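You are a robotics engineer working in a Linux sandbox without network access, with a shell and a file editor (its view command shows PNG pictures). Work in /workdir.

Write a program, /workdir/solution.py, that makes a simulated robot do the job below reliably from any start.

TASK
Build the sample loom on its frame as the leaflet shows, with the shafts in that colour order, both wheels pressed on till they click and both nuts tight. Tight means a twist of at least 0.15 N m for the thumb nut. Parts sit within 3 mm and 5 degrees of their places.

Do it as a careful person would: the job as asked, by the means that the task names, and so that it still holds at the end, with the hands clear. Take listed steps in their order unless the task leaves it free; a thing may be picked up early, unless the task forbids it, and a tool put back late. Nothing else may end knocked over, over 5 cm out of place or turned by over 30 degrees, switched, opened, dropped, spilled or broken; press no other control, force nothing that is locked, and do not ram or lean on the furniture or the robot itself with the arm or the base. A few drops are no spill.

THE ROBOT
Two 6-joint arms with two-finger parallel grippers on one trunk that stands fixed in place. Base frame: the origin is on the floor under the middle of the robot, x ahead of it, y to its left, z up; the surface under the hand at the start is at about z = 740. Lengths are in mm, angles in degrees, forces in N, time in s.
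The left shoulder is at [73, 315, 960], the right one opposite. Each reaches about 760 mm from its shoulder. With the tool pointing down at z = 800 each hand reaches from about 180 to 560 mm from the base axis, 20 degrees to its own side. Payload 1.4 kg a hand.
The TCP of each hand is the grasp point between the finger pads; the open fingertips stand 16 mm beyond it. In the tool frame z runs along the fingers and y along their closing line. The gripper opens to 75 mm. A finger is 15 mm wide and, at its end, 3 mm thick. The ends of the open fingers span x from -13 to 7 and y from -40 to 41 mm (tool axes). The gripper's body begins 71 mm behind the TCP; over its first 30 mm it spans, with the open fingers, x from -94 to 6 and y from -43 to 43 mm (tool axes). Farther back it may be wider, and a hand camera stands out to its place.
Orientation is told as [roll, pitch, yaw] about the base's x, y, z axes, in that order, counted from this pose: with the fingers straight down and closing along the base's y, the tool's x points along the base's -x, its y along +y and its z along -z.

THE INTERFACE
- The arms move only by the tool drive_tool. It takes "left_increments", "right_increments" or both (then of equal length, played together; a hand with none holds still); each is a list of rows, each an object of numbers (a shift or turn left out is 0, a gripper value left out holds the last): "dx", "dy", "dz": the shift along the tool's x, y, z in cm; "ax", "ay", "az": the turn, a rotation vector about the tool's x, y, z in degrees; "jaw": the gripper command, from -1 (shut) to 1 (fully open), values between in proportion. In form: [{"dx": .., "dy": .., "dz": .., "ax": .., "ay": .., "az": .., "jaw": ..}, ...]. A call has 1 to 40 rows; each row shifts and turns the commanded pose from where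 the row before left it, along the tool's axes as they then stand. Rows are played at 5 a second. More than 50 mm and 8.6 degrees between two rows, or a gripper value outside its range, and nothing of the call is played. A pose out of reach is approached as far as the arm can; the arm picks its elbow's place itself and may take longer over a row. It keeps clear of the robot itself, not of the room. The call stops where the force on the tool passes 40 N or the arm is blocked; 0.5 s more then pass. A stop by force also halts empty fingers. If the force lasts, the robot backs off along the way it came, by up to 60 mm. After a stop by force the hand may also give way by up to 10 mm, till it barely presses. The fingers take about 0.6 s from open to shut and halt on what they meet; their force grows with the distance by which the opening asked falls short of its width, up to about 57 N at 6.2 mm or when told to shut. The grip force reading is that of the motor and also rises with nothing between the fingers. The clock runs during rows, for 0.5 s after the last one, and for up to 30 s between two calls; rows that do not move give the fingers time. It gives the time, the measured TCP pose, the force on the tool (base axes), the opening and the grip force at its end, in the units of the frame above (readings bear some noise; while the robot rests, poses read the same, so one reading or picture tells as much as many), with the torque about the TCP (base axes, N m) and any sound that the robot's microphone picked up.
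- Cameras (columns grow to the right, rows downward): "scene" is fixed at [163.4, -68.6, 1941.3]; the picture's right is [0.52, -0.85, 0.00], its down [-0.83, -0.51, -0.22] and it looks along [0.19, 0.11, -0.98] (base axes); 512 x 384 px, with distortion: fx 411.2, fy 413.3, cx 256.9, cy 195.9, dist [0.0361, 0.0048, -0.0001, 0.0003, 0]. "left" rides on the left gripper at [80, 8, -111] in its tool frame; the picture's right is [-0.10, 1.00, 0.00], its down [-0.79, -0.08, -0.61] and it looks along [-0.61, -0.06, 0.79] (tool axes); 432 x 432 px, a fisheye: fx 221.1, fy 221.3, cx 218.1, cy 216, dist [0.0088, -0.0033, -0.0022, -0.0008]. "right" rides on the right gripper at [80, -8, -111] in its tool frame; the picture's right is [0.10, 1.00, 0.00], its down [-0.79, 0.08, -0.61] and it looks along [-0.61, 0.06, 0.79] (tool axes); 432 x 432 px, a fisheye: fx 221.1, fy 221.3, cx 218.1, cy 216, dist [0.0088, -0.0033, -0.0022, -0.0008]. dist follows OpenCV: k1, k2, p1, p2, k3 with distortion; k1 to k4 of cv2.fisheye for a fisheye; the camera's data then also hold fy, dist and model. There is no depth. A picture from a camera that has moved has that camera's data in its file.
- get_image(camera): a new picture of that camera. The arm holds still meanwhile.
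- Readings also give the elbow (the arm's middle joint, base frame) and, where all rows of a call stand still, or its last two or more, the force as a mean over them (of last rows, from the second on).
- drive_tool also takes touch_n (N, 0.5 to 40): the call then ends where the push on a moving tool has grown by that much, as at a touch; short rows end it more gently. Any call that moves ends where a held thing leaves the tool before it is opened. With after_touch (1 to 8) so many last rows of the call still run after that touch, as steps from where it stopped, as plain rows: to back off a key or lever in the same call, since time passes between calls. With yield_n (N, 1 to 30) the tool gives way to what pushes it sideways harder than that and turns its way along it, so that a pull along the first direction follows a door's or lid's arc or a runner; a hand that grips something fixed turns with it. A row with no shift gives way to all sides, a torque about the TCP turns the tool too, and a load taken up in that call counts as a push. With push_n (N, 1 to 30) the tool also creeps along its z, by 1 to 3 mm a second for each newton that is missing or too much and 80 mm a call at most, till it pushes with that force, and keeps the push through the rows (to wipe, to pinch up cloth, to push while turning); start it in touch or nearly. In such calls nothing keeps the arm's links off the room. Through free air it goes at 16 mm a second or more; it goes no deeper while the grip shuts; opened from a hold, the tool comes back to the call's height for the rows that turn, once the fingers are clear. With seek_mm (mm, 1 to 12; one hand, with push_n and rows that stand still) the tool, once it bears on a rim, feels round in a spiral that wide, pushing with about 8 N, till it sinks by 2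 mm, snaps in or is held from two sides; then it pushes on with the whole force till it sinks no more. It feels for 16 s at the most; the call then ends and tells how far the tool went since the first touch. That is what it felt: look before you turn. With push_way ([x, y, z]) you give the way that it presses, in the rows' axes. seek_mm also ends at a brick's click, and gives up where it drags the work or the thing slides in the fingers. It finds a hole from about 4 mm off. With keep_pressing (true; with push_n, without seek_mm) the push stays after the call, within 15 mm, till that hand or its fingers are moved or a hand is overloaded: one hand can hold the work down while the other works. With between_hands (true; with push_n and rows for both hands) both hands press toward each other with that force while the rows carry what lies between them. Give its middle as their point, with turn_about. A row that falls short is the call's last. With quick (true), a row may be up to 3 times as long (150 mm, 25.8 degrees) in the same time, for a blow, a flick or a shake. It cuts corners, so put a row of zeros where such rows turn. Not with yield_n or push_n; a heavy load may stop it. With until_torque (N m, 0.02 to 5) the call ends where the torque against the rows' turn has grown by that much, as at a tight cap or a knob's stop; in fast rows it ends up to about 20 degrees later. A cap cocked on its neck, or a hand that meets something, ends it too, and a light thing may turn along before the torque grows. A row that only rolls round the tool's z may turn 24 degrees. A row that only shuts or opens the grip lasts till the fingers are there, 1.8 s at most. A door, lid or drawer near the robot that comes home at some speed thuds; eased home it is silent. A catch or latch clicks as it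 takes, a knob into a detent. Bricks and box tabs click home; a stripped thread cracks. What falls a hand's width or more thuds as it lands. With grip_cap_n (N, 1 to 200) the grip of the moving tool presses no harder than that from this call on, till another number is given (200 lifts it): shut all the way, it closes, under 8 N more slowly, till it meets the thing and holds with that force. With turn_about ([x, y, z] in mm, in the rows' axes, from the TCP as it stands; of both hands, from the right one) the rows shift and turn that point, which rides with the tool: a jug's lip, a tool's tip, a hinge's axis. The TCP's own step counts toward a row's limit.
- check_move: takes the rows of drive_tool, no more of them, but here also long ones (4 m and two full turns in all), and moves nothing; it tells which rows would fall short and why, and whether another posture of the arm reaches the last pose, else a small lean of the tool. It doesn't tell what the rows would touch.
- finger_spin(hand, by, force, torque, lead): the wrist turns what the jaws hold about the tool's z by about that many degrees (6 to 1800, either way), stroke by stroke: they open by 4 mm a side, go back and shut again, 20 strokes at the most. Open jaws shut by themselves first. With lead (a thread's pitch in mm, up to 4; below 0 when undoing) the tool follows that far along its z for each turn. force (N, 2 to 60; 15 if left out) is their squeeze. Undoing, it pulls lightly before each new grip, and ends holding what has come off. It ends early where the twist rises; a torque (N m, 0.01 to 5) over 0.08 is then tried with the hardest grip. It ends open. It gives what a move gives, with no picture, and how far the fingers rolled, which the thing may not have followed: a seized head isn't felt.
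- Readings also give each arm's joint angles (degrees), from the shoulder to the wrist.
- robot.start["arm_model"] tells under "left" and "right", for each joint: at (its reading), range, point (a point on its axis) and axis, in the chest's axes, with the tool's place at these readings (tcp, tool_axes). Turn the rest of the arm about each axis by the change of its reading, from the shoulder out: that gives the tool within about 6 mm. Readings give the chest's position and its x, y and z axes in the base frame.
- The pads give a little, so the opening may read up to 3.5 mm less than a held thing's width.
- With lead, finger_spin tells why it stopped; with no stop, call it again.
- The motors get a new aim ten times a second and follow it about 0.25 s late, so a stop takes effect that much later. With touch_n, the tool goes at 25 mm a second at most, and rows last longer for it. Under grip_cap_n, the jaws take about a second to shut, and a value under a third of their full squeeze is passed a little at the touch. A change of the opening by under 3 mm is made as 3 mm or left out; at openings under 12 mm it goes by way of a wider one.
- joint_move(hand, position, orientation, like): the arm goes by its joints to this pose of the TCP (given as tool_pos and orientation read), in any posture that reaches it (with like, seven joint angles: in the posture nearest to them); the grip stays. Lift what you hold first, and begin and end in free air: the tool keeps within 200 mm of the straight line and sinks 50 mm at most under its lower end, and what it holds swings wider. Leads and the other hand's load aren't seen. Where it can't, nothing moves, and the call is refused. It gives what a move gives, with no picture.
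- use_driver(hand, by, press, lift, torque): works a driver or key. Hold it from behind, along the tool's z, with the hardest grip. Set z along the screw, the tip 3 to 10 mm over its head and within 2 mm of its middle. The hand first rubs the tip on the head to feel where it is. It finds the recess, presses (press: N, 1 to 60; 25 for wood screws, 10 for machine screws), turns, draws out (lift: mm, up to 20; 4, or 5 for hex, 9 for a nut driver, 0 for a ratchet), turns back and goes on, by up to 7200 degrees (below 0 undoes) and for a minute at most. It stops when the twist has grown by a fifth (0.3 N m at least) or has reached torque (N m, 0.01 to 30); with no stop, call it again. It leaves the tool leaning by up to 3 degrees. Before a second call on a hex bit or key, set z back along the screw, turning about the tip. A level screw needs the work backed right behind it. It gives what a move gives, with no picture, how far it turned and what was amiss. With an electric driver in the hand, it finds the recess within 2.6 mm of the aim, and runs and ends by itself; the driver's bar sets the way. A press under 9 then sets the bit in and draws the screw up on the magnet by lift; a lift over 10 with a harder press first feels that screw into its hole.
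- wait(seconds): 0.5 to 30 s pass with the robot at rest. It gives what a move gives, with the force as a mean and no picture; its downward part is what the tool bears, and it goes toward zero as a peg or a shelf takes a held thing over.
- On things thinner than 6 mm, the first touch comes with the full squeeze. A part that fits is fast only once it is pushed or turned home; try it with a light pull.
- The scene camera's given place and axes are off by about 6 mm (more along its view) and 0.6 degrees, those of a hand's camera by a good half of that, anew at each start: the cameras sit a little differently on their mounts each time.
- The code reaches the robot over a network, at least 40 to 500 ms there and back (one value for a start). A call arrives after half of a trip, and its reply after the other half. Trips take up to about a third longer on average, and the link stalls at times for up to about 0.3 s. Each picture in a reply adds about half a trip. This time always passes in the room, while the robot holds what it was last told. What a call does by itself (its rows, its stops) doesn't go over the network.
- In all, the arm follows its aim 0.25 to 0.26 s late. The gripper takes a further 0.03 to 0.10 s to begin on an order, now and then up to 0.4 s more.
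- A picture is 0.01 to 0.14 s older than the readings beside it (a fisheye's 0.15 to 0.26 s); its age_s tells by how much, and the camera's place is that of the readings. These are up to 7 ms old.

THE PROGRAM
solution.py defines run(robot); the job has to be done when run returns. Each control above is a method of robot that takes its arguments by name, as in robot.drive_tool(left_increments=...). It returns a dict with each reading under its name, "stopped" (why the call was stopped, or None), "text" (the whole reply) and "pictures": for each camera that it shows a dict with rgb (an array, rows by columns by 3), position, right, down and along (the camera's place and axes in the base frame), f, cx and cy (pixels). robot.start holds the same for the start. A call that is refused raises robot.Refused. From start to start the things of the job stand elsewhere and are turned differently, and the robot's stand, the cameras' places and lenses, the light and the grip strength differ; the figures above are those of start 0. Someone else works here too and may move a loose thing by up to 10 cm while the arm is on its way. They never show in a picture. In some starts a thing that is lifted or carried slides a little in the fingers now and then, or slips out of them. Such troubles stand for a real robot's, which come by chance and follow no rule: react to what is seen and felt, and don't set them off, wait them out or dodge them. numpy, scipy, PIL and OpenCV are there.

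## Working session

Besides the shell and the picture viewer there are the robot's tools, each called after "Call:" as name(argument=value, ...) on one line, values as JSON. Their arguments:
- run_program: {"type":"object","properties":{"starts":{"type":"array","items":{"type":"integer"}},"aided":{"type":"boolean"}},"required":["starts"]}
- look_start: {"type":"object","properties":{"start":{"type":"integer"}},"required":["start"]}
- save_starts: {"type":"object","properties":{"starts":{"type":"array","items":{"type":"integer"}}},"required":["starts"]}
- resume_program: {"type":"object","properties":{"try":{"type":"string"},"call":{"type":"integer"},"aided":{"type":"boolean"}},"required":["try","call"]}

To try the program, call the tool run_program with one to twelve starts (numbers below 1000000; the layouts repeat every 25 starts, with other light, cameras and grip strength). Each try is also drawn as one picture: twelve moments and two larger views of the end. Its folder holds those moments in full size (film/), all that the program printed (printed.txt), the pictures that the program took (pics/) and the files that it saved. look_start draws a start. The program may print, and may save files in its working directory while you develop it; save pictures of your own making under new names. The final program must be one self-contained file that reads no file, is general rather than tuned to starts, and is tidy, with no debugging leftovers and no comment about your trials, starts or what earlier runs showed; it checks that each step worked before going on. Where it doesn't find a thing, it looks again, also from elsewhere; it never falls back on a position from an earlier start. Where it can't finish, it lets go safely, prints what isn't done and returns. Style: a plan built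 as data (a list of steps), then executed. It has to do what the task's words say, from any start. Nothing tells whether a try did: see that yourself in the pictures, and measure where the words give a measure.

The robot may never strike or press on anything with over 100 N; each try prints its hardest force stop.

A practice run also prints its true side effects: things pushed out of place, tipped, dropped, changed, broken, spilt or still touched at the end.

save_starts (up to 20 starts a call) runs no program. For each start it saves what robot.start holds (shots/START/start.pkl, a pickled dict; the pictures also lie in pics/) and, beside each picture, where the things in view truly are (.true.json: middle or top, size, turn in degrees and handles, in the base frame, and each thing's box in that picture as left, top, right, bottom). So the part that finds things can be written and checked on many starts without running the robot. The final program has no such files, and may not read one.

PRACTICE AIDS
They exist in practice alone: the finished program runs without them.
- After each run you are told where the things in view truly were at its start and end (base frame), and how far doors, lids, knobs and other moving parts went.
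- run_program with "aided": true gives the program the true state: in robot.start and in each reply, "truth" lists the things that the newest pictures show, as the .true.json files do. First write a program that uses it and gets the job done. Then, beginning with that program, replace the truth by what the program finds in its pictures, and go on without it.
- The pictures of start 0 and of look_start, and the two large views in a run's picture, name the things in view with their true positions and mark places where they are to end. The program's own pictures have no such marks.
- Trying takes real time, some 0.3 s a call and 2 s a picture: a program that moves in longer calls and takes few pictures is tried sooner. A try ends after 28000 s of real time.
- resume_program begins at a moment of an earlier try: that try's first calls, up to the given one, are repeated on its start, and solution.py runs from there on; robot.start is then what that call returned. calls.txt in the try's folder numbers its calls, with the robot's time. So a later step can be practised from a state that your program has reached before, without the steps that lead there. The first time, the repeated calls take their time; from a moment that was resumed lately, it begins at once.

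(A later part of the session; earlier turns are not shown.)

```bash
cd /workdir && cat src/bench.py
```

```text
from plan import *

# ---------------------------------------------------------------- the workbench: what is on it, and looking at it
def aimed(position, heading, tilt):
    """A tool pose that leans forward from straight down by tilt, toward a heading (degrees)."""
    return pose(position, rot(Z * heading * DEG) @ rot(-Y * tilt * DEG) @ POINTING_DOWN)


PARKED = {hand: aimed((260, -520 * s, 1080), -35 * s, 25) for hand, s in SIDE.items()}
FIXTURE_AREAS = {"frame": ((300, 570), (-280, 80)), "tray": ((280, 550), (-610, -250)), "rack": ((160, 430), (50, 410)),
                 "leaflet": ((550, 820), (-340, 110))}
HOLDERS, CLUTTER_HEIGHT, BEHIND_RACK = ("frame", "tray", "rack"), 75, np.array([85, 85, 0])
SURVEY = [
    ("right", aimed((450, -100, 1010), 20, 18), "frame"), ("right", aimed((470, -430, 990), -10, 15), "tray"),
    ("right", aimed((420, -300, 1010), 55, 35), "frame"), ("right", aimed((420, -280, 1000), -55, 25), "tray"),
    ("right", aimed((330, -450, 1000), 40, 50), "leaflet"), ("right", aimed((330, -200, 1010), -25, 40), None),
    ("left", aimed((440, 220, 1050), -10, 20), "rack"), ("left", aimed((400, 150, 1070), -70, 30), "frame"),
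    ("left", aimed((440, 180, 1060), 25, 30), "rack"), ("left", aimed((300, 380, 1070), -35, 50), None),
    ("left", aimed((520, 100, 1060), -25, 40), "leaflet"), ("left", aimed((300, 120, 1080), 15, 40), None)]
IN_HOLDER, LYING_STILL = spread((1.2, 1.5, 0.3), (0.3, 0.5, 0.6)), spread((1.0, 1.0, 0.4), (0.3, 0.3, 0.6))
ON_SOMETHING, STEADY = spread((5, 5, 6), (3, 3, 5)), spread(0.15, 0.1)
PUSHED, ON_TABLE = spread((6, 6, 0), (0, 0, 2)), spread((20, 20, 0.2), (0.02, 0.02, 6))
ABSENT, PRESENT = 0.38, 0.53


def stances_of(part, ups):
    """The ways for a part to lie over the table's origin with one of these directions of its own upward."""
    found = []
    for up in ups:
        turn, axis = Rotation.align_vectors([Z], [up])[0].as_matrix(), ROUND_ABOUT.get(part.kind)
        corners = part.shape.bounds @ turn.T
        stance = pose((*-corners.mean(0)[:2], TABLE_Z + 6 - corners[:, 2].min()), turn)
        sweep = 1 if axis is not None and abs(axis @ up) > 0.9 else 180 if part.kind in (*REVERSIBLE, "wheel") and up @ Z > 0.9 else 360
        found += [yawed(0, 0, 0, a) @ stance for a in range(0, sweep, 8)]
    return found


def resting_doubts(part, shift, turn):
    """Doubts about a part that rests on something, a little one and a wider one, and the level axes that they hold for."""
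    tilt = 1.0 if np.ptp(apply(part.place, part.shape.skin)[:, 2]) > 60 or isinstance(part.parent, Arm) else 0.3
    doubts = [spread((s, s, s * tilt), (t * tilt, t * tilt, t)) for s, t in ((1, 1), (shift, turn))]
    return doubts, pose(part.shape.bounds.mean(0), part.place[:3, :3].T)


def resting_ups(part):
    """The directions of a part that may point upward once it has come to rest."""
    size = np.ptp(part.shape.bounds, axis=0)
    ups = [s * axis for axis, height in zip(np.eye(3), size) for s in both(1) if height < 2.2 * size.min()]
    if part.kind in ROUND_ABOUT:
        return [X, Y] if part.kind != "nut" else [Z, -Z, unit(X + Z), X]
    return ups


class Bench:
    def __init__(self, robot):
        self.belief, self.sounds, shapes = Belief(), [], kit_shapes()
        self.arms = {hand: Arm(self.belief, robot, hand, self.sounds) for hand in SIDE}
        self.arms["left"].other, self.arms["right"].other = self.arms["right"], self.arms["left"]
        self.table = Thing(self.belief, "table", None, None, np.eye(4), spread(0, 0))
        self.table.loosen(spread((0, 0, 4), (0.7, 0.7, 0)), pose((100, 0, TABLE_Z)))
        self.fixtures = {kind: Thing(self.belief, kind, shapes[kind], self.table, np.eye(4), spread(0, 0)) for kind in HOLDERS}
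        self.parts = {name: Thing(self.belief, kind, shapes[kind], self.fixtures[fixture], place, IN_HOLDER)
                      for name, (kind, fixture, place) in PACKING.items()}
        self.fixtures["leaflet"] = Thing(self.belief, "leaflet", shapes["leaflet"], self.table, np.eye(4), spread(0, 0))
        self.frame, self.scene, self.lay, self.rng = self.fixtures["frame"], [], {}, np.random.default_rng(0)

    def bodies(self, *without):
        """All that stands still, as (shape, pose)."""
        standing = [(t.shape, t.place) for t in self.scene if t not in without and not isinstance(t.parent, Arm)]
        return standing + [(TABLE, self.table.place), (STAND, np.eye(4))]

    def loads(self):
        return [(arm.load.shape, arm.load.place) for arm in self.arms.values() if arm.load is not None]

    def move(self, arm, tool, opening=None):
        """Take an arm to a tool pose through free air, setting its jaws on the way if there is room for that, else on arrival."""
        goal, bodies = arm.reach([tool])[0], self.bodies()
        early = opening is None or min(clearance(balls_of(arm, None, w), bodies) for w in np.linspace(arm.opening, opening, 5)[1:]) > 6
        arm.travel(Router(arm, bodies, opening if early else None, self.rng).legs(goal), opening if early else None)
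        if not early:
            arm.set_jaws(opening)

    def open_jaws(self, arm, *without):
        """Part the jaws as far as there is room, and stop pushing."""
        bodies, widths = self.bodies(*without), np.minimum(arm.opening + np.array([JAW_ROOM + 1, 14, 11, RELEASE_ROOM + 1.5]), 75)
        rooms = [clearance(as_balls(apply(arm.place, np.vstack(finger_points(width, 8)))), bodies, 3) for width in widths]
        arm.load = None
        arm.play([arm.command, arm.q, arm.q], next(w for w, room in zip(widths, rooms) if room >= rooms[-1] - 0.5), grip_cap_n=200)

    def withdraw(self, arm):
        """Draw an empty hand out, backward or upward, till nothing is between or close beside its fingers."""
        bodies, other, options = self.bodies() + self.loads(), arm_balls(arm.other.hand, arm.other.joints, arm.other.opening), []
        least = min(clearance(balls_of(arm), bodies), 2.5) - 1.0
        for share in (0, 0.35, 0.65, 1):
            way = unit(share * Z - (1 - share) * arm.place[:3, 2])
            for distance in range(0, 121, 8):
                tool = shifted(arm.place, way * distance)
                q, margin = arm.solve(tool)
                balls = balls_of(arm, q)
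                if distance and (margin < 1 or clearance(balls, bodies) < least or gap_between(balls, other) < 6):
                    break
                room = min(clearance(balls, bodies, 14), clearance(balls_of(arm, q, 0), bodies, 14))
                options.append((distance + 20 * share * (distance > 0) - 12 * room, distance, tool))
        _, distance, tool = min(options, key=lambda option: option[0])
        if distance:
            arm.glide(tool)

    def park(self, arm):
        if arm.miss(PARKED[arm.hand]) > 40:
            self.move(arm, PARKED[arm.hand])

    def make_room(self, arm, tool):
        """Park the other arm unless it is well clear of this arm's way to a pose."""
        way = np.linspace(arm.joints, arm.solve(tool)[0], 6)
        if min(gap_between(balls_of(arm, q), balls_of(arm.other), 90) for q in way) < 80:
            self.park(arm.other)

    def snap(self, *arms):
        """New pictures from the arms' cameras, once these have come to rest."""
        arms[0].call("wait", seconds=0.5)
        pictures = []
        for arm in arms:
            arm.lens = arm.call("get_image", camera=arm.hand)["pictures"][arm.hand]
            pictures.append(Picture(arm.lens, functools.partial(hands_mask, arm=arm)))
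        return pictures

    def landmarks(self, arm, *without):
        near = [t for t in self.scene if t.kind in HOLDERS or np.linalg.norm(t.place[:3, 3] - arm.camera.place[:3, 3]) < 420]
        return [t for t in near if t not in without and t.kind != "leaflet" and not isinstance(t.parent, Arm)]

    def orient(self, arm, picture, *without):
        """Correct an arm's errors by the things that stand still; a poor fit is tried again with more doubt."""
        before, best = self.belief.save(), None
        for arm_doubt, frame_doubt in ((0, 0), (3, 0), (1, 1)):
            self.belief.restore(before)
            arm.doubt(arm_doubt)
            self.frame.loosen(PUSHED * frame_doubt)
            fit = track(self.belief, picture, arm.camera, self.scene, self.landmarks(arm, *without), 0.35)
            frame = fit.each.get(self.frame, Fit(0, 0.0, {}))
            share = min(fit.share, frame.share + 0.08) if frame.seen > 40 else fit.share
            if best is None or share > max(best[0] + 0.05, 0.35):
                best = share, fit, self.belief.save()
            if best[0] > 0.68 or fit.seen < 20 or (arm_doubt and frame.seen <= 40):
                break
        self.belief.restore(best[2])
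        for thing, fit in best[1].each.items():
            if thing.kind in HOLDERS and fit.seen > 70 and fit.share < 0.3:
                self.find_moved(thing, arm, picture)
        return best[1]

    def find_moved(self, holder, arm, picture):
        """Search a picture for a holder that does not show where it stood."""
        group = [holder] + [thing for thing in self.scene if thing.parent is holder]
        stances = [yawed(0, 0, 0, a) @ pose((0, 0, TABLE_Z), holder.value[:3, :3]) for a in range(-15, 16, 3)]
        region = holder.value[:2, 3:] + both(135)
        search(self.belief, picture, arm.camera, self.scene, self.table, holder, group, stances, region, ON_TABLE, 0.6)
        self.note("moved?", holder.kind, picture.share)

    def look(self, arms, part, doubts, axes=np.eye(4)):
        """Fit a part to new pictures, trying each doubt about its pose; tells how much of it should show and the share found."""
        pictures = self.snap(*arms)
        for arm, picture in zip(arms, pictures):
            self.orient(arm, picture, part)
        before, best = self.belief.save(), None
        for doubt in doubts:
            part.loosen(doubt, axes)
            fits = sorted(zip(arms, pictures), key=lambda view: -self.in_view(part, *view))
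            fits = [track(self.belief, picture, arm.camera, self.scene, [part], ABSENT) for arm, picture in fits]
            seen = sum(fit.seen for fit in fits)
            share = sum(fit.seen * fit.share for fit in fits) / (seen + 1)
            if best is None or share > best[0] + 0.08:
                best = share, self.belief.save(), seen
            self.belief.restore(before)
            if share > 0.75:
                break
        self.belief.restore(best[1])
        self.note("look", part, pictures, (*best, doubt is not doubts[0]))
        return Fit(best[2], best[0], {})

    def in_view(self, part, arm, picture):
        bodies = [(t.shape, t.place) for t in self.scene]
        return boldness(visible_edges(picture, arm.camera.place, bodies, [self.scene.index(part)])).sum()

    def note(self, *what):  #dev
        pass  #dev
  #dev
    def lookouts(self, arm, points, count, ranges, shunned=()):
        """Tool poses, with their joint angles, clear of the shunned sets of balls, from which an arm's camera has one of the points in view."""
        rng, size = self.rng, 25000
        cameras = np.tile(np.eye(4), (size, 1, 1))
        cameras[:, :3, :3] = Rotation.random(size, random_state=rng).as_matrix()
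        sights = unit(np.c_[rng.uniform(-0.4, 0.4, size), rng.uniform(-0.7, -0.15, size), np.ones(size)])
        toward = np.einsum("nij,nj->ni", cameras[:, :3, :3], sights)
        cameras[:, :3, 3] = rng.choice([*points, points.mean(0)], size) - toward * rng.uniform(*ranges, (size, 1))
        tools = cameras @ inv(arm.camera.value)
        joints, margin = arm.solve(tools)
        bodies = self.bodies()

        def free(k):
            balls = balls_of(arm, joints[k])
            return ((balls[:, 2] - balls[:, 3]).min() > TABLE_Z + CLUTTER_HEIGHT and clearance(balls, bodies) > 24
                    and all(gap_between(balls, other, 45) > 40 for other in shunned))

        return [(tools[k], joints[k]) for k in itertools.islice(filter(free, np.flatnonzero((margin > 6) & (toward[:, 2] < 0.1))), count)]

    def watch(self, arm, part, points, way):
        """Take an arm's camera to where it will best tell how points on a part lie on the frame, out of the other arm's way (tool poses)."""
        shunned = [balls_of(arm.other, q) for q in [None, *arm.other.solve(np.array(way))[0]]]
        choices = self.lookouts(arm, apply(part.place, points), 45 if part.kind == "nut" else 20, (130, 380), shunned)
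        choices.sort(key=lambda choice: self.doubt_after(arm, choice[1], part, points, self.frame) + 0.004 * np.abs(choice[1] - arm.joints).sum())
        for tool, _ in choices[:3]:
            with contextlib.suppress(Trouble):
                return self.move(arm, tool, 75)
        raise Trouble(f"found no place for the {arm.hand} arm to look from")

    def doubt_after(self, arm, q, part, points, reference):
        """How unsure (mm) the points would be after a picture from these joint angles."""
        saved, reading = self.belief.save(), arm.q
        arm.q = arm.reading_at(q)
        arm.slacken(0.0)
        part.loosen(spread(1.2, 0.6))
        picture = Picture(arm.lens, functools.partial(hands_mask, arm=arm))
        edges, _, rows, gain = linearised(self.belief, picture, arm.camera, self.scene, [part, reference])
        weight = boldness(edges) / (EDGE_SIGMA ** 2 * SAMPLES_PER_FACT * 2)
        self.belief.learn(gain, np.eye(rows.shape[1]) + rows.T @ (rows * weight[:, None]))
        link = part.relative_to(reference)[1]
        links = np.vstack([adjoint(pose(-np.array(point, float)))[:3] @ link for point in points])
        doubt = np.sqrt(np.trace(links @ self.belief.cov @ links.T) / len(points))
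        self.belief.restore(saved)
        arm.q = reading
        return doubt

    def shown(self, arm, picture, tool, points):
        """How well (0 if not at all) each point would show in an arm's camera from a tool pose."""
        camera = tool @ arm.camera.value
        local = apply(inv(camera), points)
        ranges = np.linalg.norm(local, axis=1)
        free = cast([(t.shape, t.place) for t in self.scene], camera, unit(local))[0] > ranges - 12
        return free * (picture.clearance(picture.project(local)) > 12) * np.minimum(300 * (camera[2, 3] - points[:, 2]) / ranges ** 2, 1)

    def go_and_see(self, points, weights, avoid=None):
        """Move the arm whose camera can show these points best, not from a place to avoid. Gives the arm and how well each shows."""
        pictures = {arm: Picture(arm.lens, functools.partial(own_hand_mask, arm=arm)) for arm in self.arms.values() if arm.load is None}
        views = [(arm, tool, self.shown(arm, picture, tool, points)) for arm, picture in pictures.items()
                 for tool, _ in self.lookouts(arm, points, 25, (180, 380))
                 if avoid is None or np.linalg.norm((tool @ arm.camera.value)[:3, 3] - avoid) > 130]
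        if not views:
            raise Trouble("found no place to look from")
        arm, tool, shown = max(views, key=lambda view: view[2] @ weights)
        self.make_room(arm, tool)
        self.move(arm, tool, 75)
        return arm, shown

    def see(self, part, avoid=None):
        """Move an arm to where its camera shows a part well, and give that arm."""
        points = apply(part.place, part.shape.skin[::len(part.shape.skin) // 30 + 1])
        return self.go_and_see(points, np.ones(len(points)), avoid)[0]

    def confirm(self, part, avoid=None, shift=6):
        """Look at a part from a new side, and from another if that leaves doubt; tells whether it is there."""
        for _ in range(2):
            arm, before = self.see(part, avoid), part.value
            share = self.look([arm], part, *resting_doubts(part, shift, 3)).share
            if not ABSENT - 0.08 < share < PRESENT:
                break
            avoid, part.value = arm.camera.place[:3, 3], before
        return share >= PRESENT

    def stand_level(self, part):
        """Set a nut that was found about upright square on what lies under it."""
        place = inv(self.table.place) @ part.place
        if part.kind == "nut" and place[2, 2] > 0.9:
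            floor = cast(self.bodies(part), pose(part.place[:3, 3] + 10 * Z), -Z[None])[0][0]
            if abs(floor - 10) < 5:
                part.put(self.table, pose(place[:3, 3] - Z * (floor - 10)), LYING_STILL)

    def find(self, part, reach, stances, views=4):
        """Search for a part round the place where it was last known to be."""
        self.scene, last = [thing for thing in self.scene if thing is not part], inv(self.table.place) @ part.place
        region = apply(last, part.shape.bounds.mean(0))[:2, None] + both(reach)
        points = apply(self.table.place, [(x, y, TABLE_Z + 18) for x in np.linspace(*region[0], 8) for y in np.linspace(*region[1], 8)])
        weights = np.exp(-(np.linalg.norm(points - points.mean(0), axis=1) / reach) ** 2)
        for _ in range(views):
            arm, shown = self.go_and_see(points, weights)
            weights *= 1 - 0.9 * shown
            picture, = self.snap(arm)
            self.orient(arm, picture)
            found = search(self.belief, picture, arm.camera, self.scene + [part], self.table, part, [part], stances, region, ON_SOMETHING, PRESENT)
            self.note("found", part, [picture])
            if found:
                self.scene.append(part)
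                if self.confirm(part, arm.camera.place[:3, 3], 3):
                    self.stand_level(part)
                    return True
                self.scene.remove(part)
        part.put(self.table, last, ON_SOMETHING)
        return False

    def find_again(self, part):
        """Look where a part last lay, then round about, lying as it did, then farther and lying in any way."""
        last = inv(self.table.place) @ part.place
        lay = self.lay.get(part, last)
        if np.linalg.norm((last - lay)[:2, 3]) < 60:
            if part in self.lay:
                part.put(self.table, lay, LYING_STILL)
            self.scene.append(part)
            if self.confirm(part):
                return self.stand_level(part)
            part.put(self.table, shifted(last, BEHIND_RACK * (part.kind == "nut" and part not in self.lay)), ON_SOMETHING)
        up = np.eye(3)[np.abs(lay[2, :3]).argmax()]
        if not (self.find(part, 135, stances_of(part, [up * np.sign(up @ lay[2, :3])]), 3)
                or self.find(part, 225, stances_of(part, resting_ups(part)), 4)):
            raise Trouble("did not find it")

    def survey(self):
        """Find the frame, the tray and the rack, and learn the arms' errors from views all round."""
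        for arm in self.arms.values():
            arm.jump(arm.q + np.array([0, 0, -4, -6, 0, 0]) * DEG)
        self.park(self.arms["left"])
        for hand, tool, kind in SURVEY:
            arm = self.arms[hand]
            self.park(arm.other)
            self.move(arm, tool, 75)
            picture, = self.snap(arm)
            fixture = self.fixtures.get(kind)
            if fixture is not None and fixture not in self.scene:
                group = [fixture] + [t for t in self.parts.values() if t.parent is fixture and t.kind not in ("top", "nut")]
                stances = [yawed(0, 0, TABLE_Z, a) @ (LEAFLET_LEAN if kind == "leaflet" else np.eye(4)) for a in range(-15, 16, 3)]
                if kind == "leaflet":
                    self.orient(arm, picture)
                if search(self.belief, picture, arm.camera, self.scene + group, self.table, fixture, group, stances, FIXTURE_AREAS[kind], ON_TABLE, 0.45):
                    self.scene += group
                self.note("found", fixture, [picture])
            elif self.scene:
                fit = self.orient(arm, picture)  #dev
                self.note("survey", fit, [picture])
                #final self.orient(arm, picture)
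        missing = [kind for kind in HOLDERS if self.fixtures[kind] not in self.scene]
        if missing:
            raise Trouble("did not find the " + " or the ".join(missing))
        with contextlib.suppress(Trouble):
            self.find_again(self.parts["castle top"])
```

```bash
cd /workdir && cat src/arm.py src/steps.py mock.py mkbuild.py
```

```text
from search import *

# ---------------------------------------------------------------- moving an arm
STIFFNESS = np.array([80, 80, 80, 10, 10, 10]) * 1000.0
FRICTION_LAG, LAG_PER_NM = np.array([[0.2, 0.1, 0.6, 0.5, 0.3, 0.3], [0, 0.06, 0, 0.28, 0.3, 0]]) * DEG
EXACT_ROWS = 100
WEIGHTS = {"roller": 1.3, "wheel": 0.35, "beam": 0.6, "post": 1.5, "top": 0.9, "nut": 0.4, "arm": 0.35, "reed": 0.5, "cap": 0.8,
           **dict.fromkeys(KNOBS, 0.5)}


class Trouble(Exception):
    """A move or a check did not come off; the step is to be tried again."""


class Slip(Trouble):
    """What a hand held has left its jaws."""


def steps_between(hand, a, b, mm, degrees):
    """Joint angles from a to b, so spaced that the tool goes at most that far from one to the next."""
    tools = [forward(hand, q) for q in np.linspace(a, b, 5)]
    twists = np.array([offset(s, t) for s, t in zip(tools, tools[1:])])
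    count = 4 * max(np.linalg.norm(twists[:, :3], axis=1).max() / mm, np.linalg.norm(twists[:, 3:], axis=1).max() / DEG / degrees)
    return list(np.linspace(a, b, int(count) + 2)[1:])


class Arm(ArmModel):
    """Commands are kept as joint angles, since that is where friction and sag act."""

    def __init__(self, belief, robot, hand, sounds):
        super().__init__(belief, hand)
        self.robot, self.other, self.load, self.grasp, self.lens = robot, None, None, None, None
        self.known_command, self.rows, self.trim, self.reply, self.sounds = None, 0, np.zeros(6), robot.start, sounds
        self.take_reading(robot.start)

    def call(self, control, **arguments):
        try:
            reply = getattr(self.robot, control)(**arguments)
        except self.robot.Refused as refusal:
            raise Trouble(f"the robot refused: {refusal}") from refusal
        self.sounds += re.findall(r"\w+", " ".join(re.findall("heard:(.*)", reply["text"])))
        for arm in (self, self.other) if control != "get_image" else ():
            arm.reply = reply
            arm.take_reading(reply)
        return reply

    def jump(self, q):
        """Go to joint angles by the robot's own joint move, which also makes the command known."""
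        tool = forward(self.hand, q)
        turn = Rotation.from_matrix(tool[:3, :3] @ POINTING_DOWN).as_euler("xyz", degrees=True)
        self.call("joint_move", hand=self.hand, position=tool[:3, 3].tolist(), orientation=turn.tolist(),
                  like=np.insert(q / DEG, 2, 0).tolist())
        self.known_command, self.rows = q, 0

    def refresh(self):
        """Small errors add up over many rows; a joint move on the spot clears them."""
        if self.rows > EXACT_ROWS:
            with contextlib.suppress(Trouble):
                self.jump(self.command)

    @property
    def command(self):
        """The joint angles last commanded; after a stop they are made known again by a joint move on the spot."""
        if self.known_command is None:
            self.jump(np.clip(self.q + self.sag(self.joints), JOINT_MIN + 0.3 * DEG, JOINT_MAX - 0.3 * DEG))
        return self.known_command

    def play(self, path, opening=None, **options):
        """Command these joint angles, one to a row."""
        for start in range(0, len(path), 40):
            tools = [forward(self.hand, q) for q in [self.command, *path[start:start + 40]]]
            jaw = {} if opening is None else {"jaw": min(opening / 37.5 - 1, 1.0)}
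            rows = [dict(zip(("dx", "dy", "dz", "ax", "ay", "az"), (offset(a, b) / spread(10, 1)).tolist()), **jaw)
                    for a, b in zip(tools, tools[1:])]
            reply = self.call("drive_tool", **{self.hand + "_increments": rows}, **options)
            self.known_command, self.rows = path[start:start + 40][-1], self.rows + len(rows)
            if reply["stopped"] or "out of reach" in reply["text"]:
                self.known_command = None
                if "left the tool" in (reply["stopped"] or ""):
                    raise Slip(f"it slipped out of the {self.hand} hand")
                raise Trouble(f"the {self.hand} arm was stopped: {reply['stopped'] or 'out of reach'}")

    def set_jaws(self, opening, **options):
        self.play([self.command] * 2, opening, **options)

    def strain(self, joints, point, force, torque=0.0):
        """How far the joints are to be commanded beyond where they stand to put a force and a torque (N mm) on a point (tool axes)."""
        turn = forward(self.hand, joints)[:3, :3]
        return jacobian(self.hand, joints).T @ np.r_[force, np.cross(turn @ point, force) + torque] / STIFFNESS

    def softness(self, point, way):
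        """How far (mm) a point (tool axes) gives way to each newton along a direction."""
        return self.strain(self.joints, point, way) ** 2 @ STIFFNESS

    def sag(self, joints):
        if self.load is None:
            return np.zeros(6)
        return self.strain(joints, apply(self.load.value, self.load.shape.skin.mean(0)), Z * WEIGHTS[self.load.kind])

    def aim(self, joints):
        """The command that would hold these true joint angles if there were no friction."""
        return self.reading_at(joints) + self.sag(joints)

    def lag(self):
        return FRICTION_LAG + LAG_PER_NM * np.abs(self.burden(self.q))

    def relax(self):
        self.follow([self.q + self.sag(self.joints)])

    def travel(self, legs, opening=None):
        """Pass along legs of joint angles, the faster the more room there is; go back from what holds the arm up."""
        self.trim = np.zeros(6)
        for corners, room in legs:
            corners = [self.joints, *corners]
            lead = self.lag() * np.tanh((corners[-1] - corners[0]) / DEG)
            aims = [self.aim(q) for q in corners]
            path = [q for a, b in zip(aims, aims[1:]) for q in steps_between(self.hand, a, b, 1.4 * room, room / 3.6)]
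            self.follow([q + lead for q in aims[:1] + path], opening=opening)
            if (np.abs(self.joints - corners[-1]) > 5 * DEG).any():
                self.follow(path[::-1] + aims[:1])
                raise Trouble(f"something held up the {self.hand} arm")
        self.refresh()

    def line(self, start, end, mm):
        """Commands along the straight line from one tool pose to another."""
        twist = offset(start, end)
        count = int(max(np.linalg.norm(twist[:3]) / mm, np.linalg.norm(twist[3:]) / DEG / (mm / 2.5))) + 1
        return np.array([self.aim(q) for q in self.reach([nudged(start, twist * part) for part in np.linspace(0, 1, count + 1)])])

    def reach(self, tools):
        joints, margin = self.solve(np.array(tools))
        if margin[-1] < 0.3 or margin.min() < -1.5:
            raise Trouble(f"a move is out of the {self.hand} arm's reach")
        return joints

    def follow(self, path, **options):
        self.play(steps_between(self.hand, self.command, path[0], 10, 4)[:-1] + list(path), **options)

    def glide(self, tool, mm=6.0, opening=None):
        """Go straight to a tool pose, leading each joint by its friction."""
        path = self.line(self.place, tool, mm)
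        heading = np.tanh(np.diff(path, axis=0) * len(path) / (0.3 * DEG))
        self.follow(path[1:] + self.lag() * heading, opening=opening)

    def stroke(self, start, end, learn=0.0):
        """Run from one tool pose to another with every joint sliding, which lands far more exactly than creeping does.

        In free air, a share (learn) of the miss is kept to trim the next stroke."""
        path, lag = self.line(start, end, 2.5), self.lag()
        heading = np.where(path[-1] > path[0], 1, -1)
        run_up = heading * np.maximum(2 * lag + 0.4 * DEG - np.abs(path[min(6, len(path) - 1)] - path[0]), 0)
        ramp = np.clip(1 - np.arange(-1, len(path)) / 6, 0, 1)[:, None]
        self.follow(np.vstack([path[:1], path]) + lag * heading + self.trim - run_up * ramp)
        self.trim = self.trim + learn * (path[-1] - self.aim(self.joints))

    def miss(self, tool):
        twist = offset(self.place, tool)
        return np.linalg.norm(twist[:3]) + 60 * np.linalg.norm(twist[3:])
from bench import *

# ---------------------------------------------------------------- the leaflet, as data
# part: what to fit; seat: its pose on the frame; way: the direction in which it goes home; depth: how far it goes in;
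# mates: points on the part and what each of them enters; finish: what makes it fast.
Step = collections.namedtuple("Step", "part seat way depth mates finish", defaults=[None])
SIDES = {"left": SIDE_Y, "right": -SIDE_Y}
CASTLE_TOP = RAIL_TOP + POST_HEIGHT


def upright(name, x, tenon):
    return [Step(f"{side} {name}", yawed(x, y, RAIL_TOP, 180 * (y < 0)), -Z, TENON, [((t, 0, -TENON), "frame") for t in both(tenon)])
            for side, y in SIDES.items()]


def across(name, x, z, depth, reach, support):
    return Step(name, yawed(x, 0, z), -Z, depth,
                [((0, np.sign(y) * reach, 0), f"{side} {support}" if support else "frame") for side, y in SIDES.items()])


PLAN = [
    *[across(f"{end} roller", x, AXLE_HEIGHT, 31, 110, None) for end, x in ROLLER_X.items()],
    *[Step(f"{end} wheel", yawed(x, -136, AXLE_HEIGHT), Y, 14, [((0, 9, 0), f"{end} roller")], "press") for end, x in ROLLER_X.items()],
    *[across(f"{end} beam", BEAM_X[end], CORNER_TOP, 15, SIDE_Y, None) for end in ("back", "front")],
    *upright("post", POST_X, 25),
    *[across(f"{colour} shaft", POST_X + GROOVES[colour], RAIL_TOP, POST_HEIGHT, 106, "post") for colour in ("blue", "green", "yellow", "red")],
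    across("castle top", POST_X, CASTLE_TOP, 24, SIDE_Y, "post"),
    *[Step(f"{side} nut", yawed(POST_X, y, CASTLE_TOP + 12), -Z, 12, [((0, 0, 0), f"{side} post")], "screw")
      for side, y in reversed(SIDES.items())],
    *upright("beater arm", ARM_X, 7),
    across("reed", ARM_X, RAIL_TOP, ARM_HEIGHT, 106, "beater arm"),
    across("beater cap", ARM_X, RAIL_TOP + ARM_HEIGHT, 13, 117, "beater arm")]
SEATS = {step.part: step.seat for step in PLAN}
"""Kinematic stand-in for the robot, to exercise the program's logic offline."""
import sys; sys.path.insert(0,'/workdir')
from t8 import *
from strays import STRAY
class Mock:
    class Refused(Exception): pass
    def __init__(s,lay,done=0,slips=None,moves=None):
        s.w=w=layout(lay);s.start=dict(R.start);s.t=0;s.slips=dict(slips or {});s.moves=dict(moves or {});s.heard='';s.turns={}
        w.fixtures['leaflet'].value=w.frame.value@yawed(248,-40,0)@LEAFLET_LEAN
        n=w.parts['left nut'];n.value=pose(STRAY.get(lay,(350,-50,0)))
        if n.value[2,3]<4:n.put(w.table,n.place,spread(1,1))
        for st in PLAN[:done]: w.parts[st.part].put(w.frame,st.seat,spread(1,1))
        s.cmd={h:forward(h,a.q) for h,a in w.arms.items()};s.jaw=dict(left=75.,right=75.);s.held=dict(left=None,right=None);s.carried=0;s.twist=0;s.threads={}
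        s.names={t:k for k,t in w.parts.items()};s.lens=R.start['pictures']
        p=Picture(s.lens['left']);g=np.stack(np.meshgrid(*[np.arange(0.25,432,1.5)]*2),-1);s.rays={h:Picture(s.lens[h]).rays(g).reshape(-1,3) for h in SIDE}
    def reply(s,stopped=None):
        r=dict(time_s=s.t,stopped=stopped,text=s.heard,pictures={});s.heard=''
        for h,a in s.w.arms.items():
            t=forward(h,a.q);r.update({h+'_tool_pos':t[:3,3],h+'_orientation':Rotation.from_matrix(t[:3,:3]@POINTING_DOWN).as_euler('xyz',degrees=True),h+'_joint angles':np.insert(a.q/DEG,2,0),h+'_gripper_width':a.opening,h+'_gripper_force':0.,h+'_torque':[0,0,s.twist],h+'_wrist_force':[0,0,0]})
        return r
    def go(s,h):
        a=s.w.arms[h];q,m=inverse(h,s.cmd[h],np.zeros(6))
        if m<-1: s.heard+='out of reach\n'
        t=s.held[h];before=a.place;a.load=t if t in s.names and t.parent is a else None
        d=q-a.sag(a.joints)-a.q;a.q=a.q+np.sign(d)*np.maximum(np.abs(d)-a.lag(),0);s.twist=0
        if t is None: return
        if t.kind=='rack': t.value=shifted(t.value,(a.place-before)[:3,3]*(1,1,0))
        elif t in s.threads:
            s.threads[t]=max(0,s.threads[t]+rotvec(a.place[:3,:3]@before[:3,:3].T)[2]/2/np.pi*3);t.value=shifted(SEATS[s.names[t]],Z*s.threads[t]);s.twist=0.008*s.cap*(s.threads[t]==0)
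        elif t.parent is a:
            s.carried+=np.linalg.norm((a.place-before)[:3,3]);k=s.names[t]
            if s.slips.get(k) and s.carried>s.slips[k][0]:
                s.slips[k]=s.slips[k][1:];s.drop(h);s.cmd[h]=forward(h,a.q);return 'stopped in row 1: the held thing left the tool'
    def drop(s,h):
        t,w=s.held[h],s.w;s.held[h]=None
        if t is None or t.parent is not w.arms[h]: return
        if s.held[w.arms[h].other.hand] is t: o=w.arms[h].other;t.parent,t.value=o,inv(o.place)@t.place;return
        st=STEP[s.names[t]];p=t.place;t.parent,t.value=w.table,p;aside,hh=w.misses(st)
        if np.abs(aside).max()<5 and -12<hh.max()<st.depth:
            z=6 if st.finish else 0;t.parent,t.value=w.frame,shifted(st.seat,-st.way*z)@inv(w.nearest_turn(t,w.frame.place@st.seat))
            if st.finish=='screw': s.threads[t]=6
            return
        B=w.bodies(t)
        while clearance(as_balls(apply(t.place,t.shape.skin)),B,2)>0.3 and t.value[2,3]>700: t.value=shifted(t.value,-Z*0.5)
        log('   MOCK dropped',s.names[t],t.place[:3,3])
    def grip(s,h,target):
        a=s.w.arms[h]
        if target>a.opening+0.5:
            if s.held[h] is not None: s.drop(h)
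            a.opening=target
        elif s.held[h] is None and target<a.opening-0.5:
            P=np.array([(x,y,z) for x in(-9,-4,0,5) for z in range(-20,17,3) for y in np.arange(-a.opening/2,a.opening/2,0.5)]);hit={}
            for t in s.w.scene:
                L=apply(inv(t.place)@a.place,P)
                if (np.maximum(t.shape.bounds[0]-L,L-t.shape.bounds[1]).max(1)<0).any():
                    y=P[t.shape.distance(L)<0,1]
                    if len(y): hit[t]=y
            y=np.concatenate(list(hit.values())) if hit else np.zeros(1);a.opening=max(target,np.ptp(y)-0.5)
            if hit and a.opening>target:
                wh=[t for t in hit if t.kind=='wheel' and t.parent is s.w.frame];t=max(hit,key=lambda t:len(hit[t]))
                if wh and len(hit)>1: wh[0].value=SEATS[s.names[wh[0]]];s.heard+='heard: snap\n';return
                s.held[h]=t
                if t in s.names and t not in s.threads and not isinstance(t.parent,Arm): t.parent,t.value=a,shifted(inv(a.place)@t.place,-Y*(y.max()+y.min())/2);s.carried=0
    cap=200
    def drive_tool(s,grip_cap_n=None,**k):
        (key,rows),=k.items();h=key.split('_')[0];s.cap=min(grip_cap_n or s.cap,57);assert 1<=len(rows)<=40
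        for r in rows:
            v=np.array([r[c] for c in('dx','dy','dz','ax','ay','az')])*spread(10,1)
            if not(np.linalg.norm(v[:3])<=50 and np.linalg.norm(v[3:])<=8.6*DEG and -1<=r.get('jaw',0)<=1): raise s.Refused(str(r))
        for r in rows:
            s.cmd[h]=nudged(s.cmd[h],np.array([r[c] for c in('dx','dy','dz','ax','ay','az')])*spread(10,1));s.t+=0.2;stop=s.go(h)
            if stop: return s.reply(stop)
            if 'jaw' in r: s.grip(h,(r['jaw']+1)*37.5)
        a=s.w.arms[h];c=clearance(balls_of(a)[:len(hand_balls(round(a.opening)))],s.w.bodies(s.held[h]))
        if c<-1.5 and not s.heard and s.held[h] is None: log('   MOCK touch',h,float(c))
        for n in list(s.moves):
            t=s.w.parts[n]
            if np.linalg.norm(t.place[:3,3]-a.place[:3,3])<110 and a.opening<70: t.parent,t.value=s.w.table,shifted(t.place,s.moves.pop(n))
        s.t+=0.8;return s.reply()
    def joint_move(s,hand,position,orientation,like):
        s.cmd[hand]=pose(position,Rotation.from_euler('xyz',orientation,degrees=True).as_matrix()@POINTING_DOWN);s.go(hand);s.t+=1;return s.reply()
    def wait(s,seconds): s.t+=seconds+0.5;return s.reply()
    def get_image(s,camera):
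        _,_,m,n=cast([(t.shape,t.place) for t in s.w.scene],s.w.arms[camera].camera.place,s.rays[camera])
        c=np.exp((LOOK[m]+SHADING*(n[:,2:]-1)+np.array([.1,0,0])*n[:,:1])@np.linalg.inv(TO_LIGHT_AND_HUE.T))-12
        im=cv2.resize(c.clip(0,255).astype(np.uint8).reshape(288,288,3),(432,432),interpolation=cv2.INTER_CUBIC)
        return dict(text='',pictures={camera:dict(s.lens[camera],rgb=im)})
import os,shutil
name,lay,first,last=sys.argv[1],*map(int,sys.argv[2:5]);opt=eval(sys.argv[5]) if len(sys.argv)>5 else {}
src=open('devrun.py').read();shutil.rmtree(f'runs/m_{name}',ignore_errors=True);os.makedirs(f'runs/m_{name}');m=Mock(lay,first,**opt);os.chdir(f'runs/m_{name}')
exec(src)
b=Dev(m);w=m.w
if first==0: b.survey()
else:
    for A,B in zip(b.belief.members,w.belief.members):
        if isinstance(A,Thing) and A.kind not in('camera','table'):
            A.put(b.belief.members[w.belief.members.index(B.parent)],B.value,spread(1,.3))
            if A.kind!='nut' or B.parent is w.frame: b.scene.append(A)
    b.parts['left nut'].put(b.fixtures['rack'],PACKING['left nut'][2],IN_HOLDER) if first<15 else 0
    b.placed={b.parts[st.part] for st in PLAN[:first]}
    for h,a in b.arms.items(): a.lens=m.lens[h]
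for st in PLAN[first:last]: log('RESULT',st.part,b.carry_out(st),'true',*w.misses(st))
if last==len(PLAN): b.review()
b.stand_clear();log('END rack',w.fixtures['rack'].value[:3,3])
import sys,re
out=[];final=sys.argv[-1]=='main'
for i,f in enumerate(sys.argv[1:]):
    s=open(f if '/' in f or f.endswith('.py') else f'src/{f}.py').read()
    s=re.sub(r'^from \w+ import \*\n','',s,flags=re.M)
    if final:
        s=re.sub(r'^(.*#dev| *self\.note\(.*)\n','',s,flags=re.M).replace('#final ','')
    out.append(s.strip('\n'))
open('solution.py','w').write('\n\n\n'.join(out)+'\n')
```

```bash
cd /workdir && cat src/plan.py src/grasps.py
```

```text
from grasps import *

# ---------------------------------------------------------------- choosing holds, meeting places and routes
LIFT, RELEASE_ROOM, PASS_COST = 45.0, 6.5, 5.0
Hold = collections.namedtuple("Hold", "cost arm grasp")


def backed(tool, distance=BACK_OFF, back=-Z):
    """Tool poses drawn back along a way in their own axes."""
    out = tool.copy()
    out[..., :3, 3] += distance * (tool[..., :3, :3] * back[..., None, :]).sum(-1)
    return out


def balls_of(arm, q=None, opening=None):
    """Balls that cover an arm and what it holds, at joint angles q."""
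    q = arm.joints if q is None else q
    balls = arm_balls(arm.hand, q, arm.opening if opening is None else opening)
    if arm.load is None:
        return balls
    return np.vstack([balls, as_balls(apply(forward(arm.hand, q) @ arm.load.value, arm.load.shape.skin), 1.0)])


def picking_stops(tool, back, room=JAW_ROOM, run=BACK_OFF):
    """The poses that a hand goes through to take a part, each with the room left between part and jaws."""
    return [(backed(tool, distance, back), room) for distance in (0, run, run / 2)] + [(shifted(tool, Z * LIFT), 0)]


def placing_stops(hover, turns, tool, back):
    """The same for fitting a part from where it hovers, and turning it there."""
    return [(turn @ tool, RELEASE_ROOM) for turn in [np.eye(4), *turns]] + [
        (shifted(tool, hover), 0), (shifted(tool, hover / 2), 0), (backed(tool, 35, back), RELEASE_ROOM)]


class Access:
    """How well an arm can use each grasp on a part at some place. Reach is worked out at once, room when asked for.

    effort adds a cost for the joint angles at the first stop; spare scales the margins that are asked for."""

    def __init__(self, arm, kind, place, grasps, stops, bodies, effort=None, spare=1.0):
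        self.arm, self.grasps, self.bodies, self.effort, self.least, self.known = arm, grasps, bodies, effort, 1.8 * spare ** 2, {}
        self.turns, extra = map(np.array, zip(*symmetries(kind)))
        tools, self.rooms = zip(*stops(place @ self.turns @ np.array([grasp.tool for grasp in grasps])[:, None],
                                       np.array([grasp.back for grasp in grasps])[:, None]))
        self.joints, margin = arm.solve(np.stack(tools, 2))
        self.strain = np.where(margin.min(2) > 3 * spare, 12 / np.maximum(margin.min(2), 1) + extra, np.inf)
        self.bound = self.strain.min(1)

    def best(self, number):
        """The least cost of a grasp over the part's symmetries (infinite if there is no room), and that symmetry."""
        if number not in self.known:
            best = np.inf, None
            for k in np.argsort(self.strain[number]):
                if self.strain[number, k] >= best[0] - 0.2:
                    break
                cost, gap = self.strain[number, k] + (self.effort(self.joints[number, k, 0]) if self.effort else 0), 10.0
                for q, room in zip(self.joints[number, k], self.rooms):
                    if gap > self.least and cost + 9 / gap - 0.9 < best[0]:
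                        gap = clearance(arm_balls(self.arm.hand, q, min(self.grasps[number].width + room, 75)), self.bodies, gap)
                if gap > self.least and cost + 9 / gap - 0.9 < best[0]:
                    best = cost + 9 / gap - 0.9, self.turns[k]
            self.known[number] = best
        return self.known[number]

    def hold(self, number, weight):
        """The hold by a grasp, with the part's symmetry worked in."""
        (cost, turn), grasp = self.best(number), self.grasps[number]
        return Hold(cost + weight * grasp.cost, self.arm, grasp._replace(tool=turn @ grasp.tool))

    def holds(self, weight):
        """The best hold of each family."""
        found = {}
        for number, grasp in enumerate(self.grasps):
            if grasp.family not in found and np.isfinite(self.bound[number]) and np.isfinite(self.best(number)[0]):
                found[grasp.family] = self.hold(number, weight)
        return list(found.values())


def direct_holds(pickings, placings):
    """The best hold with which one of the arms can both take a part and fit it, in a list; an empty list if there is none."""
    found = []
    for picking, placing in zip(pickings, placings):
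        bounds = picking.bound + placing.bound + 3 * np.array([grasp.cost for grasp in picking.grasps])
        for number in np.argsort(bounds):
            if bounds[number] >= (found[0].cost if found else np.inf):
                break
            if np.isfinite(placing.best(number)[0]) and np.isfinite(picking.best(number)[0]):
                hold = picking.hold(number, 3)
                found = [min(found + [hold._replace(cost=hold.cost + placing.best(number)[0])], key=lambda h: h.cost)]
    return found


def hands_fit(a, b):
    """Whether two hands can hold one part by these grasps, and come and go."""
    for step, distances in ((40, [0]), (13, (0, 30))):
        swept = [np.vstack([moved_balls(backed(g.tool, d), hand_balls(min(g.width + JAW_ROOM, 75), step)) for d in distances]) for g in (a, b)]
        if gap_between(*swept, 12) < 11:
            return False
    return True


MEETING_TURNS = Rotation.random(1500, random_state=0).as_matrix()
MEETING_SPOTS = np.random.default_rng(0).uniform((260, -90, 960), (470, 90, 1160), (1500, 3))


def meeting_place(giver, taker, shape, bodies):
    """A pose in free air for a part at which both holds are within easy reach, or None."""
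    places = np.tile(np.eye(4), (len(MEETING_TURNS), 1, 1))
    places[:, :3, :3] = MEETING_TURNS
    places[:, :3, 3] = MEETING_SPOTS - MEETING_TURNS @ (giver.grasp.tool[:3, 3] + taker.grasp.tool[:3, 3]) / 2
    joints, margins = zip(*(hold.arm.solve(backed(places @ hold.grasp.tool, d)) for hold in (giver, taker) for d in (0, BACK_OFF)))
    margin = np.min(margins, 0)
    for k in np.argsort(-margin)[:min(12, (margin > 8).sum())]:
        a, a_back, b, b_back = (arm_balls(hold.arm.hand, q[k], hold.grasp.width) for hold, q in zip((giver, giver, taker, taker), joints))
        if clearance(np.vstack([a, a_back, b, b_back, as_balls(apply(places[k], shape.skin))]), bodies) > 25 and (
                min(gap_between(a, b), gap_between(a_back, b), gap_between(a, b_back)) > 11):
            return places[k]
    return None


def relay(part, firsts, lasts, bodies):
    """The cheapest chain of holds found from one of firsts to one of lasts, passed from hand to hand up to three times."""
    turns = [turn for turn, _ in symmetries(part.kind)[::2 if part.kind in ROUND_ABOUT else 1]]

    def turned(holds):
        return [hold._replace(grasp=hold.grasp._replace(tool=turn @ hold.grasp.tool)) for hold in holds for turn in turns]

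    def passes(chains, holds, scatter):
        """Longer chains, cheap ones first."""
        costs = np.add.outer([sum(h.cost for h in chain) for chain in chains], [h.cost for h in holds])
        costs += scatter * np.random.default_rng(0).uniform(size=costs.shape)
        costs[np.equal.outer([chain[-1].arm.hand for chain in chains], [h.arm.hand for h in holds])] = np.inf
        tried = 0
        for i, j in zip(*np.unravel_index(np.argsort(costs, None)[:min(5000, np.isfinite(costs).sum())], costs.shape)):
            if tried < 150 and hands_fit(chains[i][-1].grasp, holds[j].grasp):
                tried += 1
                if meeting_place(chains[i][-1], holds[j], part.shape, bodies) is not None:
                    yield chains[i] + [holds[j]]

    chains, lasts = [[hold] for hold in firsts], turned(lasts)
    for _ in range(3 if firsts and lasts else 0):
        found = [chain for scatter in (0.3, 6) for chain in itertools.islice(passes(chains, lasts, scatter), 1)]
        if found:
            return min(found, key=lambda chain: sum(h.cost for h in chain))
        between = [Hold(grasp.cost, arm, grasp) for grasp in grasps_on(part.kind, part.shape) for arm in (firsts[0].arm, firsts[0].arm.other)]
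        chains = list(itertools.islice(passes(chains, turned(between), 4), 40))
        if not chains:
            break
    return []


class Router:
    """Finds a free way for an arm, as legs: each a list of joint angles and the room (mm) kept along it."""
    ROOMY = 27.0

    def __init__(self, arm, bodies, opening, rng):
        self.arm, self.bodies, self.opening, self.rng, self.other = arm, bodies, opening, rng, balls_of(arm.other)
        self.ends, self.wish = [], self.ROOMY

    def gaps(self, q):
        """The room to each body, to the other arm, and above whatever may lie about on the table."""
        balls = balls_of(self.arm, q, self.opening)
        return np.array([*(clearance(balls, [body]) for body in self.bodies), gap_between(balls, self.other),
                         (balls[:, 2] - balls[:, 3]).min() - TABLE_Z - 30]).clip(None, 30)

    def free(self, q):
        """Whether there is the room wished for; less will do near an end that has less."""
        position = forward(self.arm.hand, q)[:3, 3]
        needed = [gaps - 1.5 + self.wish / 120 * max(np.linalg.norm(position - end) - 25, 0) for end, gaps in self.ends]
        return (self.gaps(q) >= np.min(needed, 0).clip(None, self.wish)).all()

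    def advance(self, a, b):
        """The free part of the line from a to b, as steps."""
        return list(itertools.takewhile(self.free, steps_between(self.arm.hand, a, b, 14, 3.5)))

    def joined(self, a, b):
        steps = steps_between(self.arm.hand, a, b, 14, 3.5)
        return all(self.free(steps[i]) for i in self.rng.permutation(len(steps)))

    def escape(self, q):
        """Joint angles along a straight line from a tight spot to a roomier one."""
        tool, least = forward(self.arm.hand, q), (self.gaps(q) - 1.5).clip(None, 12)
        best = -10 * min(self.gaps(q).min(), self.ROOMY), [q]
        for way in unit(np.array([Z, Z - tool[:3, 2], -tool[:3, 2], Z - 0.5 * X, Z - X])):
            path = [q]
            for distance in range(12, 220, 12):
                step, margin = self.arm.solve(shifted(tool, way * distance))
                gaps = self.gaps(step)
                if margin < 2.5 or (gaps < least).any() or distance - 10 * self.ROOMY > best[0]:
                    break
                path = path + [step]
                best = min(best, (distance - 10 * min(gaps.min(), self.ROOMY), path), key=lambda option: option[0])
        return best[1]

    def sample(self, a, b):
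        """Joint angles somewhere near the line from a to b, mostly higher up."""
        while True:
            size = self.rng.uniform(0.15, 1)
            tool = forward(self.arm.hand, a + self.rng.choice([0, 1, self.rng.uniform()]) * (b - a) + self.rng.normal(size=6) * size * 0.4)
            q, margin = self.arm.solve(shifted(tool, self.rng.normal((0, 0, 130), 70) * size))
            if margin > 5:
                return q

    def connect(self, a, b, tries):
        """Corners from a to b, by trees grown from both; None if they do not meet."""
        trees = [[a]], [[b]]

        def nearest(tree, q):
            return min(tree, key=lambda way: (way[-1] - q) ** 2 @ (4, 4, 3, 1.5, 1, 1))

        for k in range(tries):
            target = self.sample(a, b) if k else b
            way = nearest(trees[k % 2], target)
            steps = self.advance(way[-1], target)
            if steps:
                trees[k % 2].append(way + [steps[-1] if k == 0 else steps[len(steps) * 3 // 4]])
                way = trees[k % 2][-1]
                other = nearest(trees[1 - k % 2], way[-1])
                if self.joined(way[-1], other[-1]):
                    return self.shortened(other + way[::-1] if k % 2 else way + other[::-1])
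        return None

    def shortened(self, corners):
        for k in range(len(corners) - 2, 0, -1):
            if self.joined(corners[k - 1], corners[k + 1]):
                del corners[k]
        for k in [*range(1, len(corners) - 1)] * 2:
            nearer = (corners[k - 1] + 2 * corners[k] + corners[k + 1]) / 4
            if self.joined(corners[k - 1], nearer) and self.joined(nearer, corners[k + 1]):
                corners[k] = nearer
        return corners

    def legs(self, goal):
        start = self.arm.joints
        self.ends = [(forward(self.arm.hand, q)[:3, 3], self.gaps(q)) for q in (start, goal)]
        if self.joined(start, goal):
            return [([goal], self.wish)]
        out, back = self.escape(start), self.escape(goal)
        self.ends = [(forward(self.arm.hand, q)[:3, 3], self.gaps(q)) for q in (out[-1], back[-1])]
        for self.wish, tries in ((self.ROOMY, 150), (19, 200), (13, 400)):
            corners = self.connect(out[-1], back[-1], tries)
            if corners:
                legs = [(out[1:], 9), *(([q], self.wish) for q in corners[1:]), (back[-2::-1], 9)]
                return [leg for leg in legs if leg[0]]
        raise Trouble(f"found no free way for the {self.arm.hand} arm")
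from arm import *

# ---------------------------------------------------------------- ways to take hold of each kind of part
BACK_OFF, JAW_ROOM = 50.0, 16.0
# tool: its pose on the part; depth: how far the part reaches between the fingers; back: the way out (tool axes);
# room: how much wider than the part the jaws come in; run: from how far back they come.
Grasp = collections.namedtuple("Grasp", "tool width cost family depth back room run", defaults=[-Z, JAW_ROOM, BACK_OFF])


def sash_sites(height):
    return ([((0, y, height - 7), X, 8, abs(y) / 90) for y in (0, -45, 45, -75, 75, -100, 100)]
            + [((0, y, 50), X, 8, 2.0) for y in both(102)])


# Where the pads may meet a part: point, closing direction, width there, and how poor a hold that is.
SITES = {
    "roller": [((0, y, 0), X, 30, abs(y) / 40) for y in (0, -60, 60)],
    "wheel": [((0, y, 0), X, 48, abs(y) / 6) for y in (0, -3, 3)] + [((0, 0, 14), Y, 18, 0.3)],
    "beam": [((0, y, 9), axis, width, abs(y) / 50) for y in (0, -45, 45, -90, 90) for axis, width in ((X, 22), (Z, 18))],
    "post": [((x, 0, z), Y, 24, abs(x) / 40 + (130 - z) / 80) for x in (0, -34, 34) for z in (130, 90, 55, 20)] + [((0, 0, -12), X, 50, 2.5)],
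    "top": [((x, y, 6), Y, 39, 0.5 + abs(x) / 50) for x in (0, -25, 25) for y in both(108.5)]
    + [((x, y, 6), axis, width, 0.7 + abs(y) / 60) for x in both(44.5) for y in (0, -65, 65) for axis, width in ((X, 13), (Z, 12))]
    + [((x, y, 6), Z, 12, 1.5) for x in both(30) for y in both(112)],
    "arm": [((0, 0, z), axis, width, (82 - z) / 50) for z in (82, 50, 15) for axis, width in ((X, 26), (Y, 24))],
    "reed": sash_sites(93),
    "rack": [((x, y, 27), Y, 20, 0.0) for x in (105, 150) for y in both(90)],
    "cap": [((0, y, 9), X, 24, abs(y) / 50) for y in (0, -30, 30)]
    + [((0, y, 9), axis, width, abs(y) / 50) for y in (-60, 60, -95, 95) for axis, width in ((X, 24), (Z, 18))],
    **{colour: sash_sites(100) + [((0, y, 176), X, 13, 0.4), ((0, y, 176), Y, 24, 0.4), ((0, y, 140), X, 8, 0.6)]
       for colour, y in KNOBS.items()}}
BITES = {3: 3.0, 6: 0.8, 11: 0.2, 17: 0.0}
ROUND_ABOUT = {"roller": Y, "wheel": Y, "nut": Z}
REVERSIBLE = "beam", "top", "cap", "reed"


def pinches():
    """Jaws across a wheel and the rail behind it. The inner finger is beside the roller; a slant brings the outer one to the hub."""
    found = []
    places = (22.3, 5, 0), (17.3, 27.8, 0.6), (-2, 32.2, 0.3)
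    for (x, z, cost), s, (slant, poor) in itertools.product(places, both(1), ((16, 0), (21, 0.5), (10, 1.5))):
        tool = pose((0, 13, 0), np.diag([-s, s, -1.0])) @ pose((-x, 0, -z))
        outward = unit(apply(tool, (min(x, 5.5), 0, min(z, 16))) * (1, 0, 1))
        about = pose(16 * outward + 35 * Y)
        tool = about @ pose(turn=rot(np.cross(Y, outward) * slant * DEG)) @ inv(about) @ tool
        found.append(Grasp(tool, 44 + 0.45 * slant, cost + poor, (s, x, slant), 20))
    return found


def symmetries(kind):
    """The turns that leave a part the same, each with a cost."""
    if kind in ROUND_ABOUT:
        return [(pose(turn=rot(ROUND_ABOUT[kind] * a * DEG)), 0.0) for a in range(0, 360, 15)]
    return [(np.eye(4), 0.0)] + [(yawed(0, 0, 0, 180), 0.3)] * (kind in REVERSIBLE)


def nut_grasp(lean, floor=6.5):
    """From above at a lean, with the fingertips floor above the nut's foot and its disc well within the pads."""
    tool, outline = pose(turn=rot(-Y * lean * DEG) @ POINTING_DOWN), np.linspace(FINGER_SECTIONS[0], FINGER_SECTIONS[1], 57)
    pad = np.array([(x, 0, z) for z, low, high, _ in outline for x in np.linspace(low, high, 60)])
    ahead, _, up = apply(tool, pad).T
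    level = np.abs(up - up.min() + floor - 12) < 0.5
    bite = min(7.5, np.ptp(ahead[level]) / 2)
    axis = np.clip(ahead[level][np.abs(pad[level, 0] + 2).argmin()], ahead[level].min() + bite, ahead[level].max() - bite)
    cost = abs(lean) / 60 + 0.25 * (floor - 4) + (7.5 - bite) / 4
    return Grasp(shifted(tool, (-axis, 0, floor - up.min())), 28, cost, (lean // 12, floor), 15, tool[2, :3])


@functools.lru_cache(maxsize=None)
def grasps_on(kind, shape):
    """Tool poses in the part's axes at which only the pads touch it, best first. A family differs only in its bite."""
    if kind == "nut":
        return sorted(itertools.starmap(nut_grasp, itertools.product(range(-64, 65, 4), (4, 6.5))), key=lambda grasp: grasp.cost)
    found, body = [], [(shape, np.eye(4))]
    ways = itertools.product(SITES[kind], (1,) if kind in ROUND_ABOUT else both(1), np.arange(0, 360, 10) * DEG)
    for family, ((point, closing, width, cost), sign, angle) in enumerate(ways):
        along = X if closing @ Z else -Z
        for bite, poor in BITES.items():
            tool = pose(point, np.c_[np.cross(sign * closing, along), sign * closing, along] @ rot(Y * angle)) @ pose((2.5, 0, bite - 16))
            if clearance(moved_balls(tool, hand_balls(width + 10)), body, 5) > 4.4 and clearance(moved_balls(tool, HAND_BALLS), body, 9) > 8:
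                depth = next(d for d in range(5, 300, 5) if clearance(moved_balls(tool @ pose(-Z * d), hand_balls(0)), body, 1) > 0)
                found.append(Grasp(tool, width, cost + poor + max(depth - 30, 0) / 25, family, depth))
    return sorted((grasp for grasp in found if grasp.depth <= 65), key=lambda grasp: grasp.cost)
```

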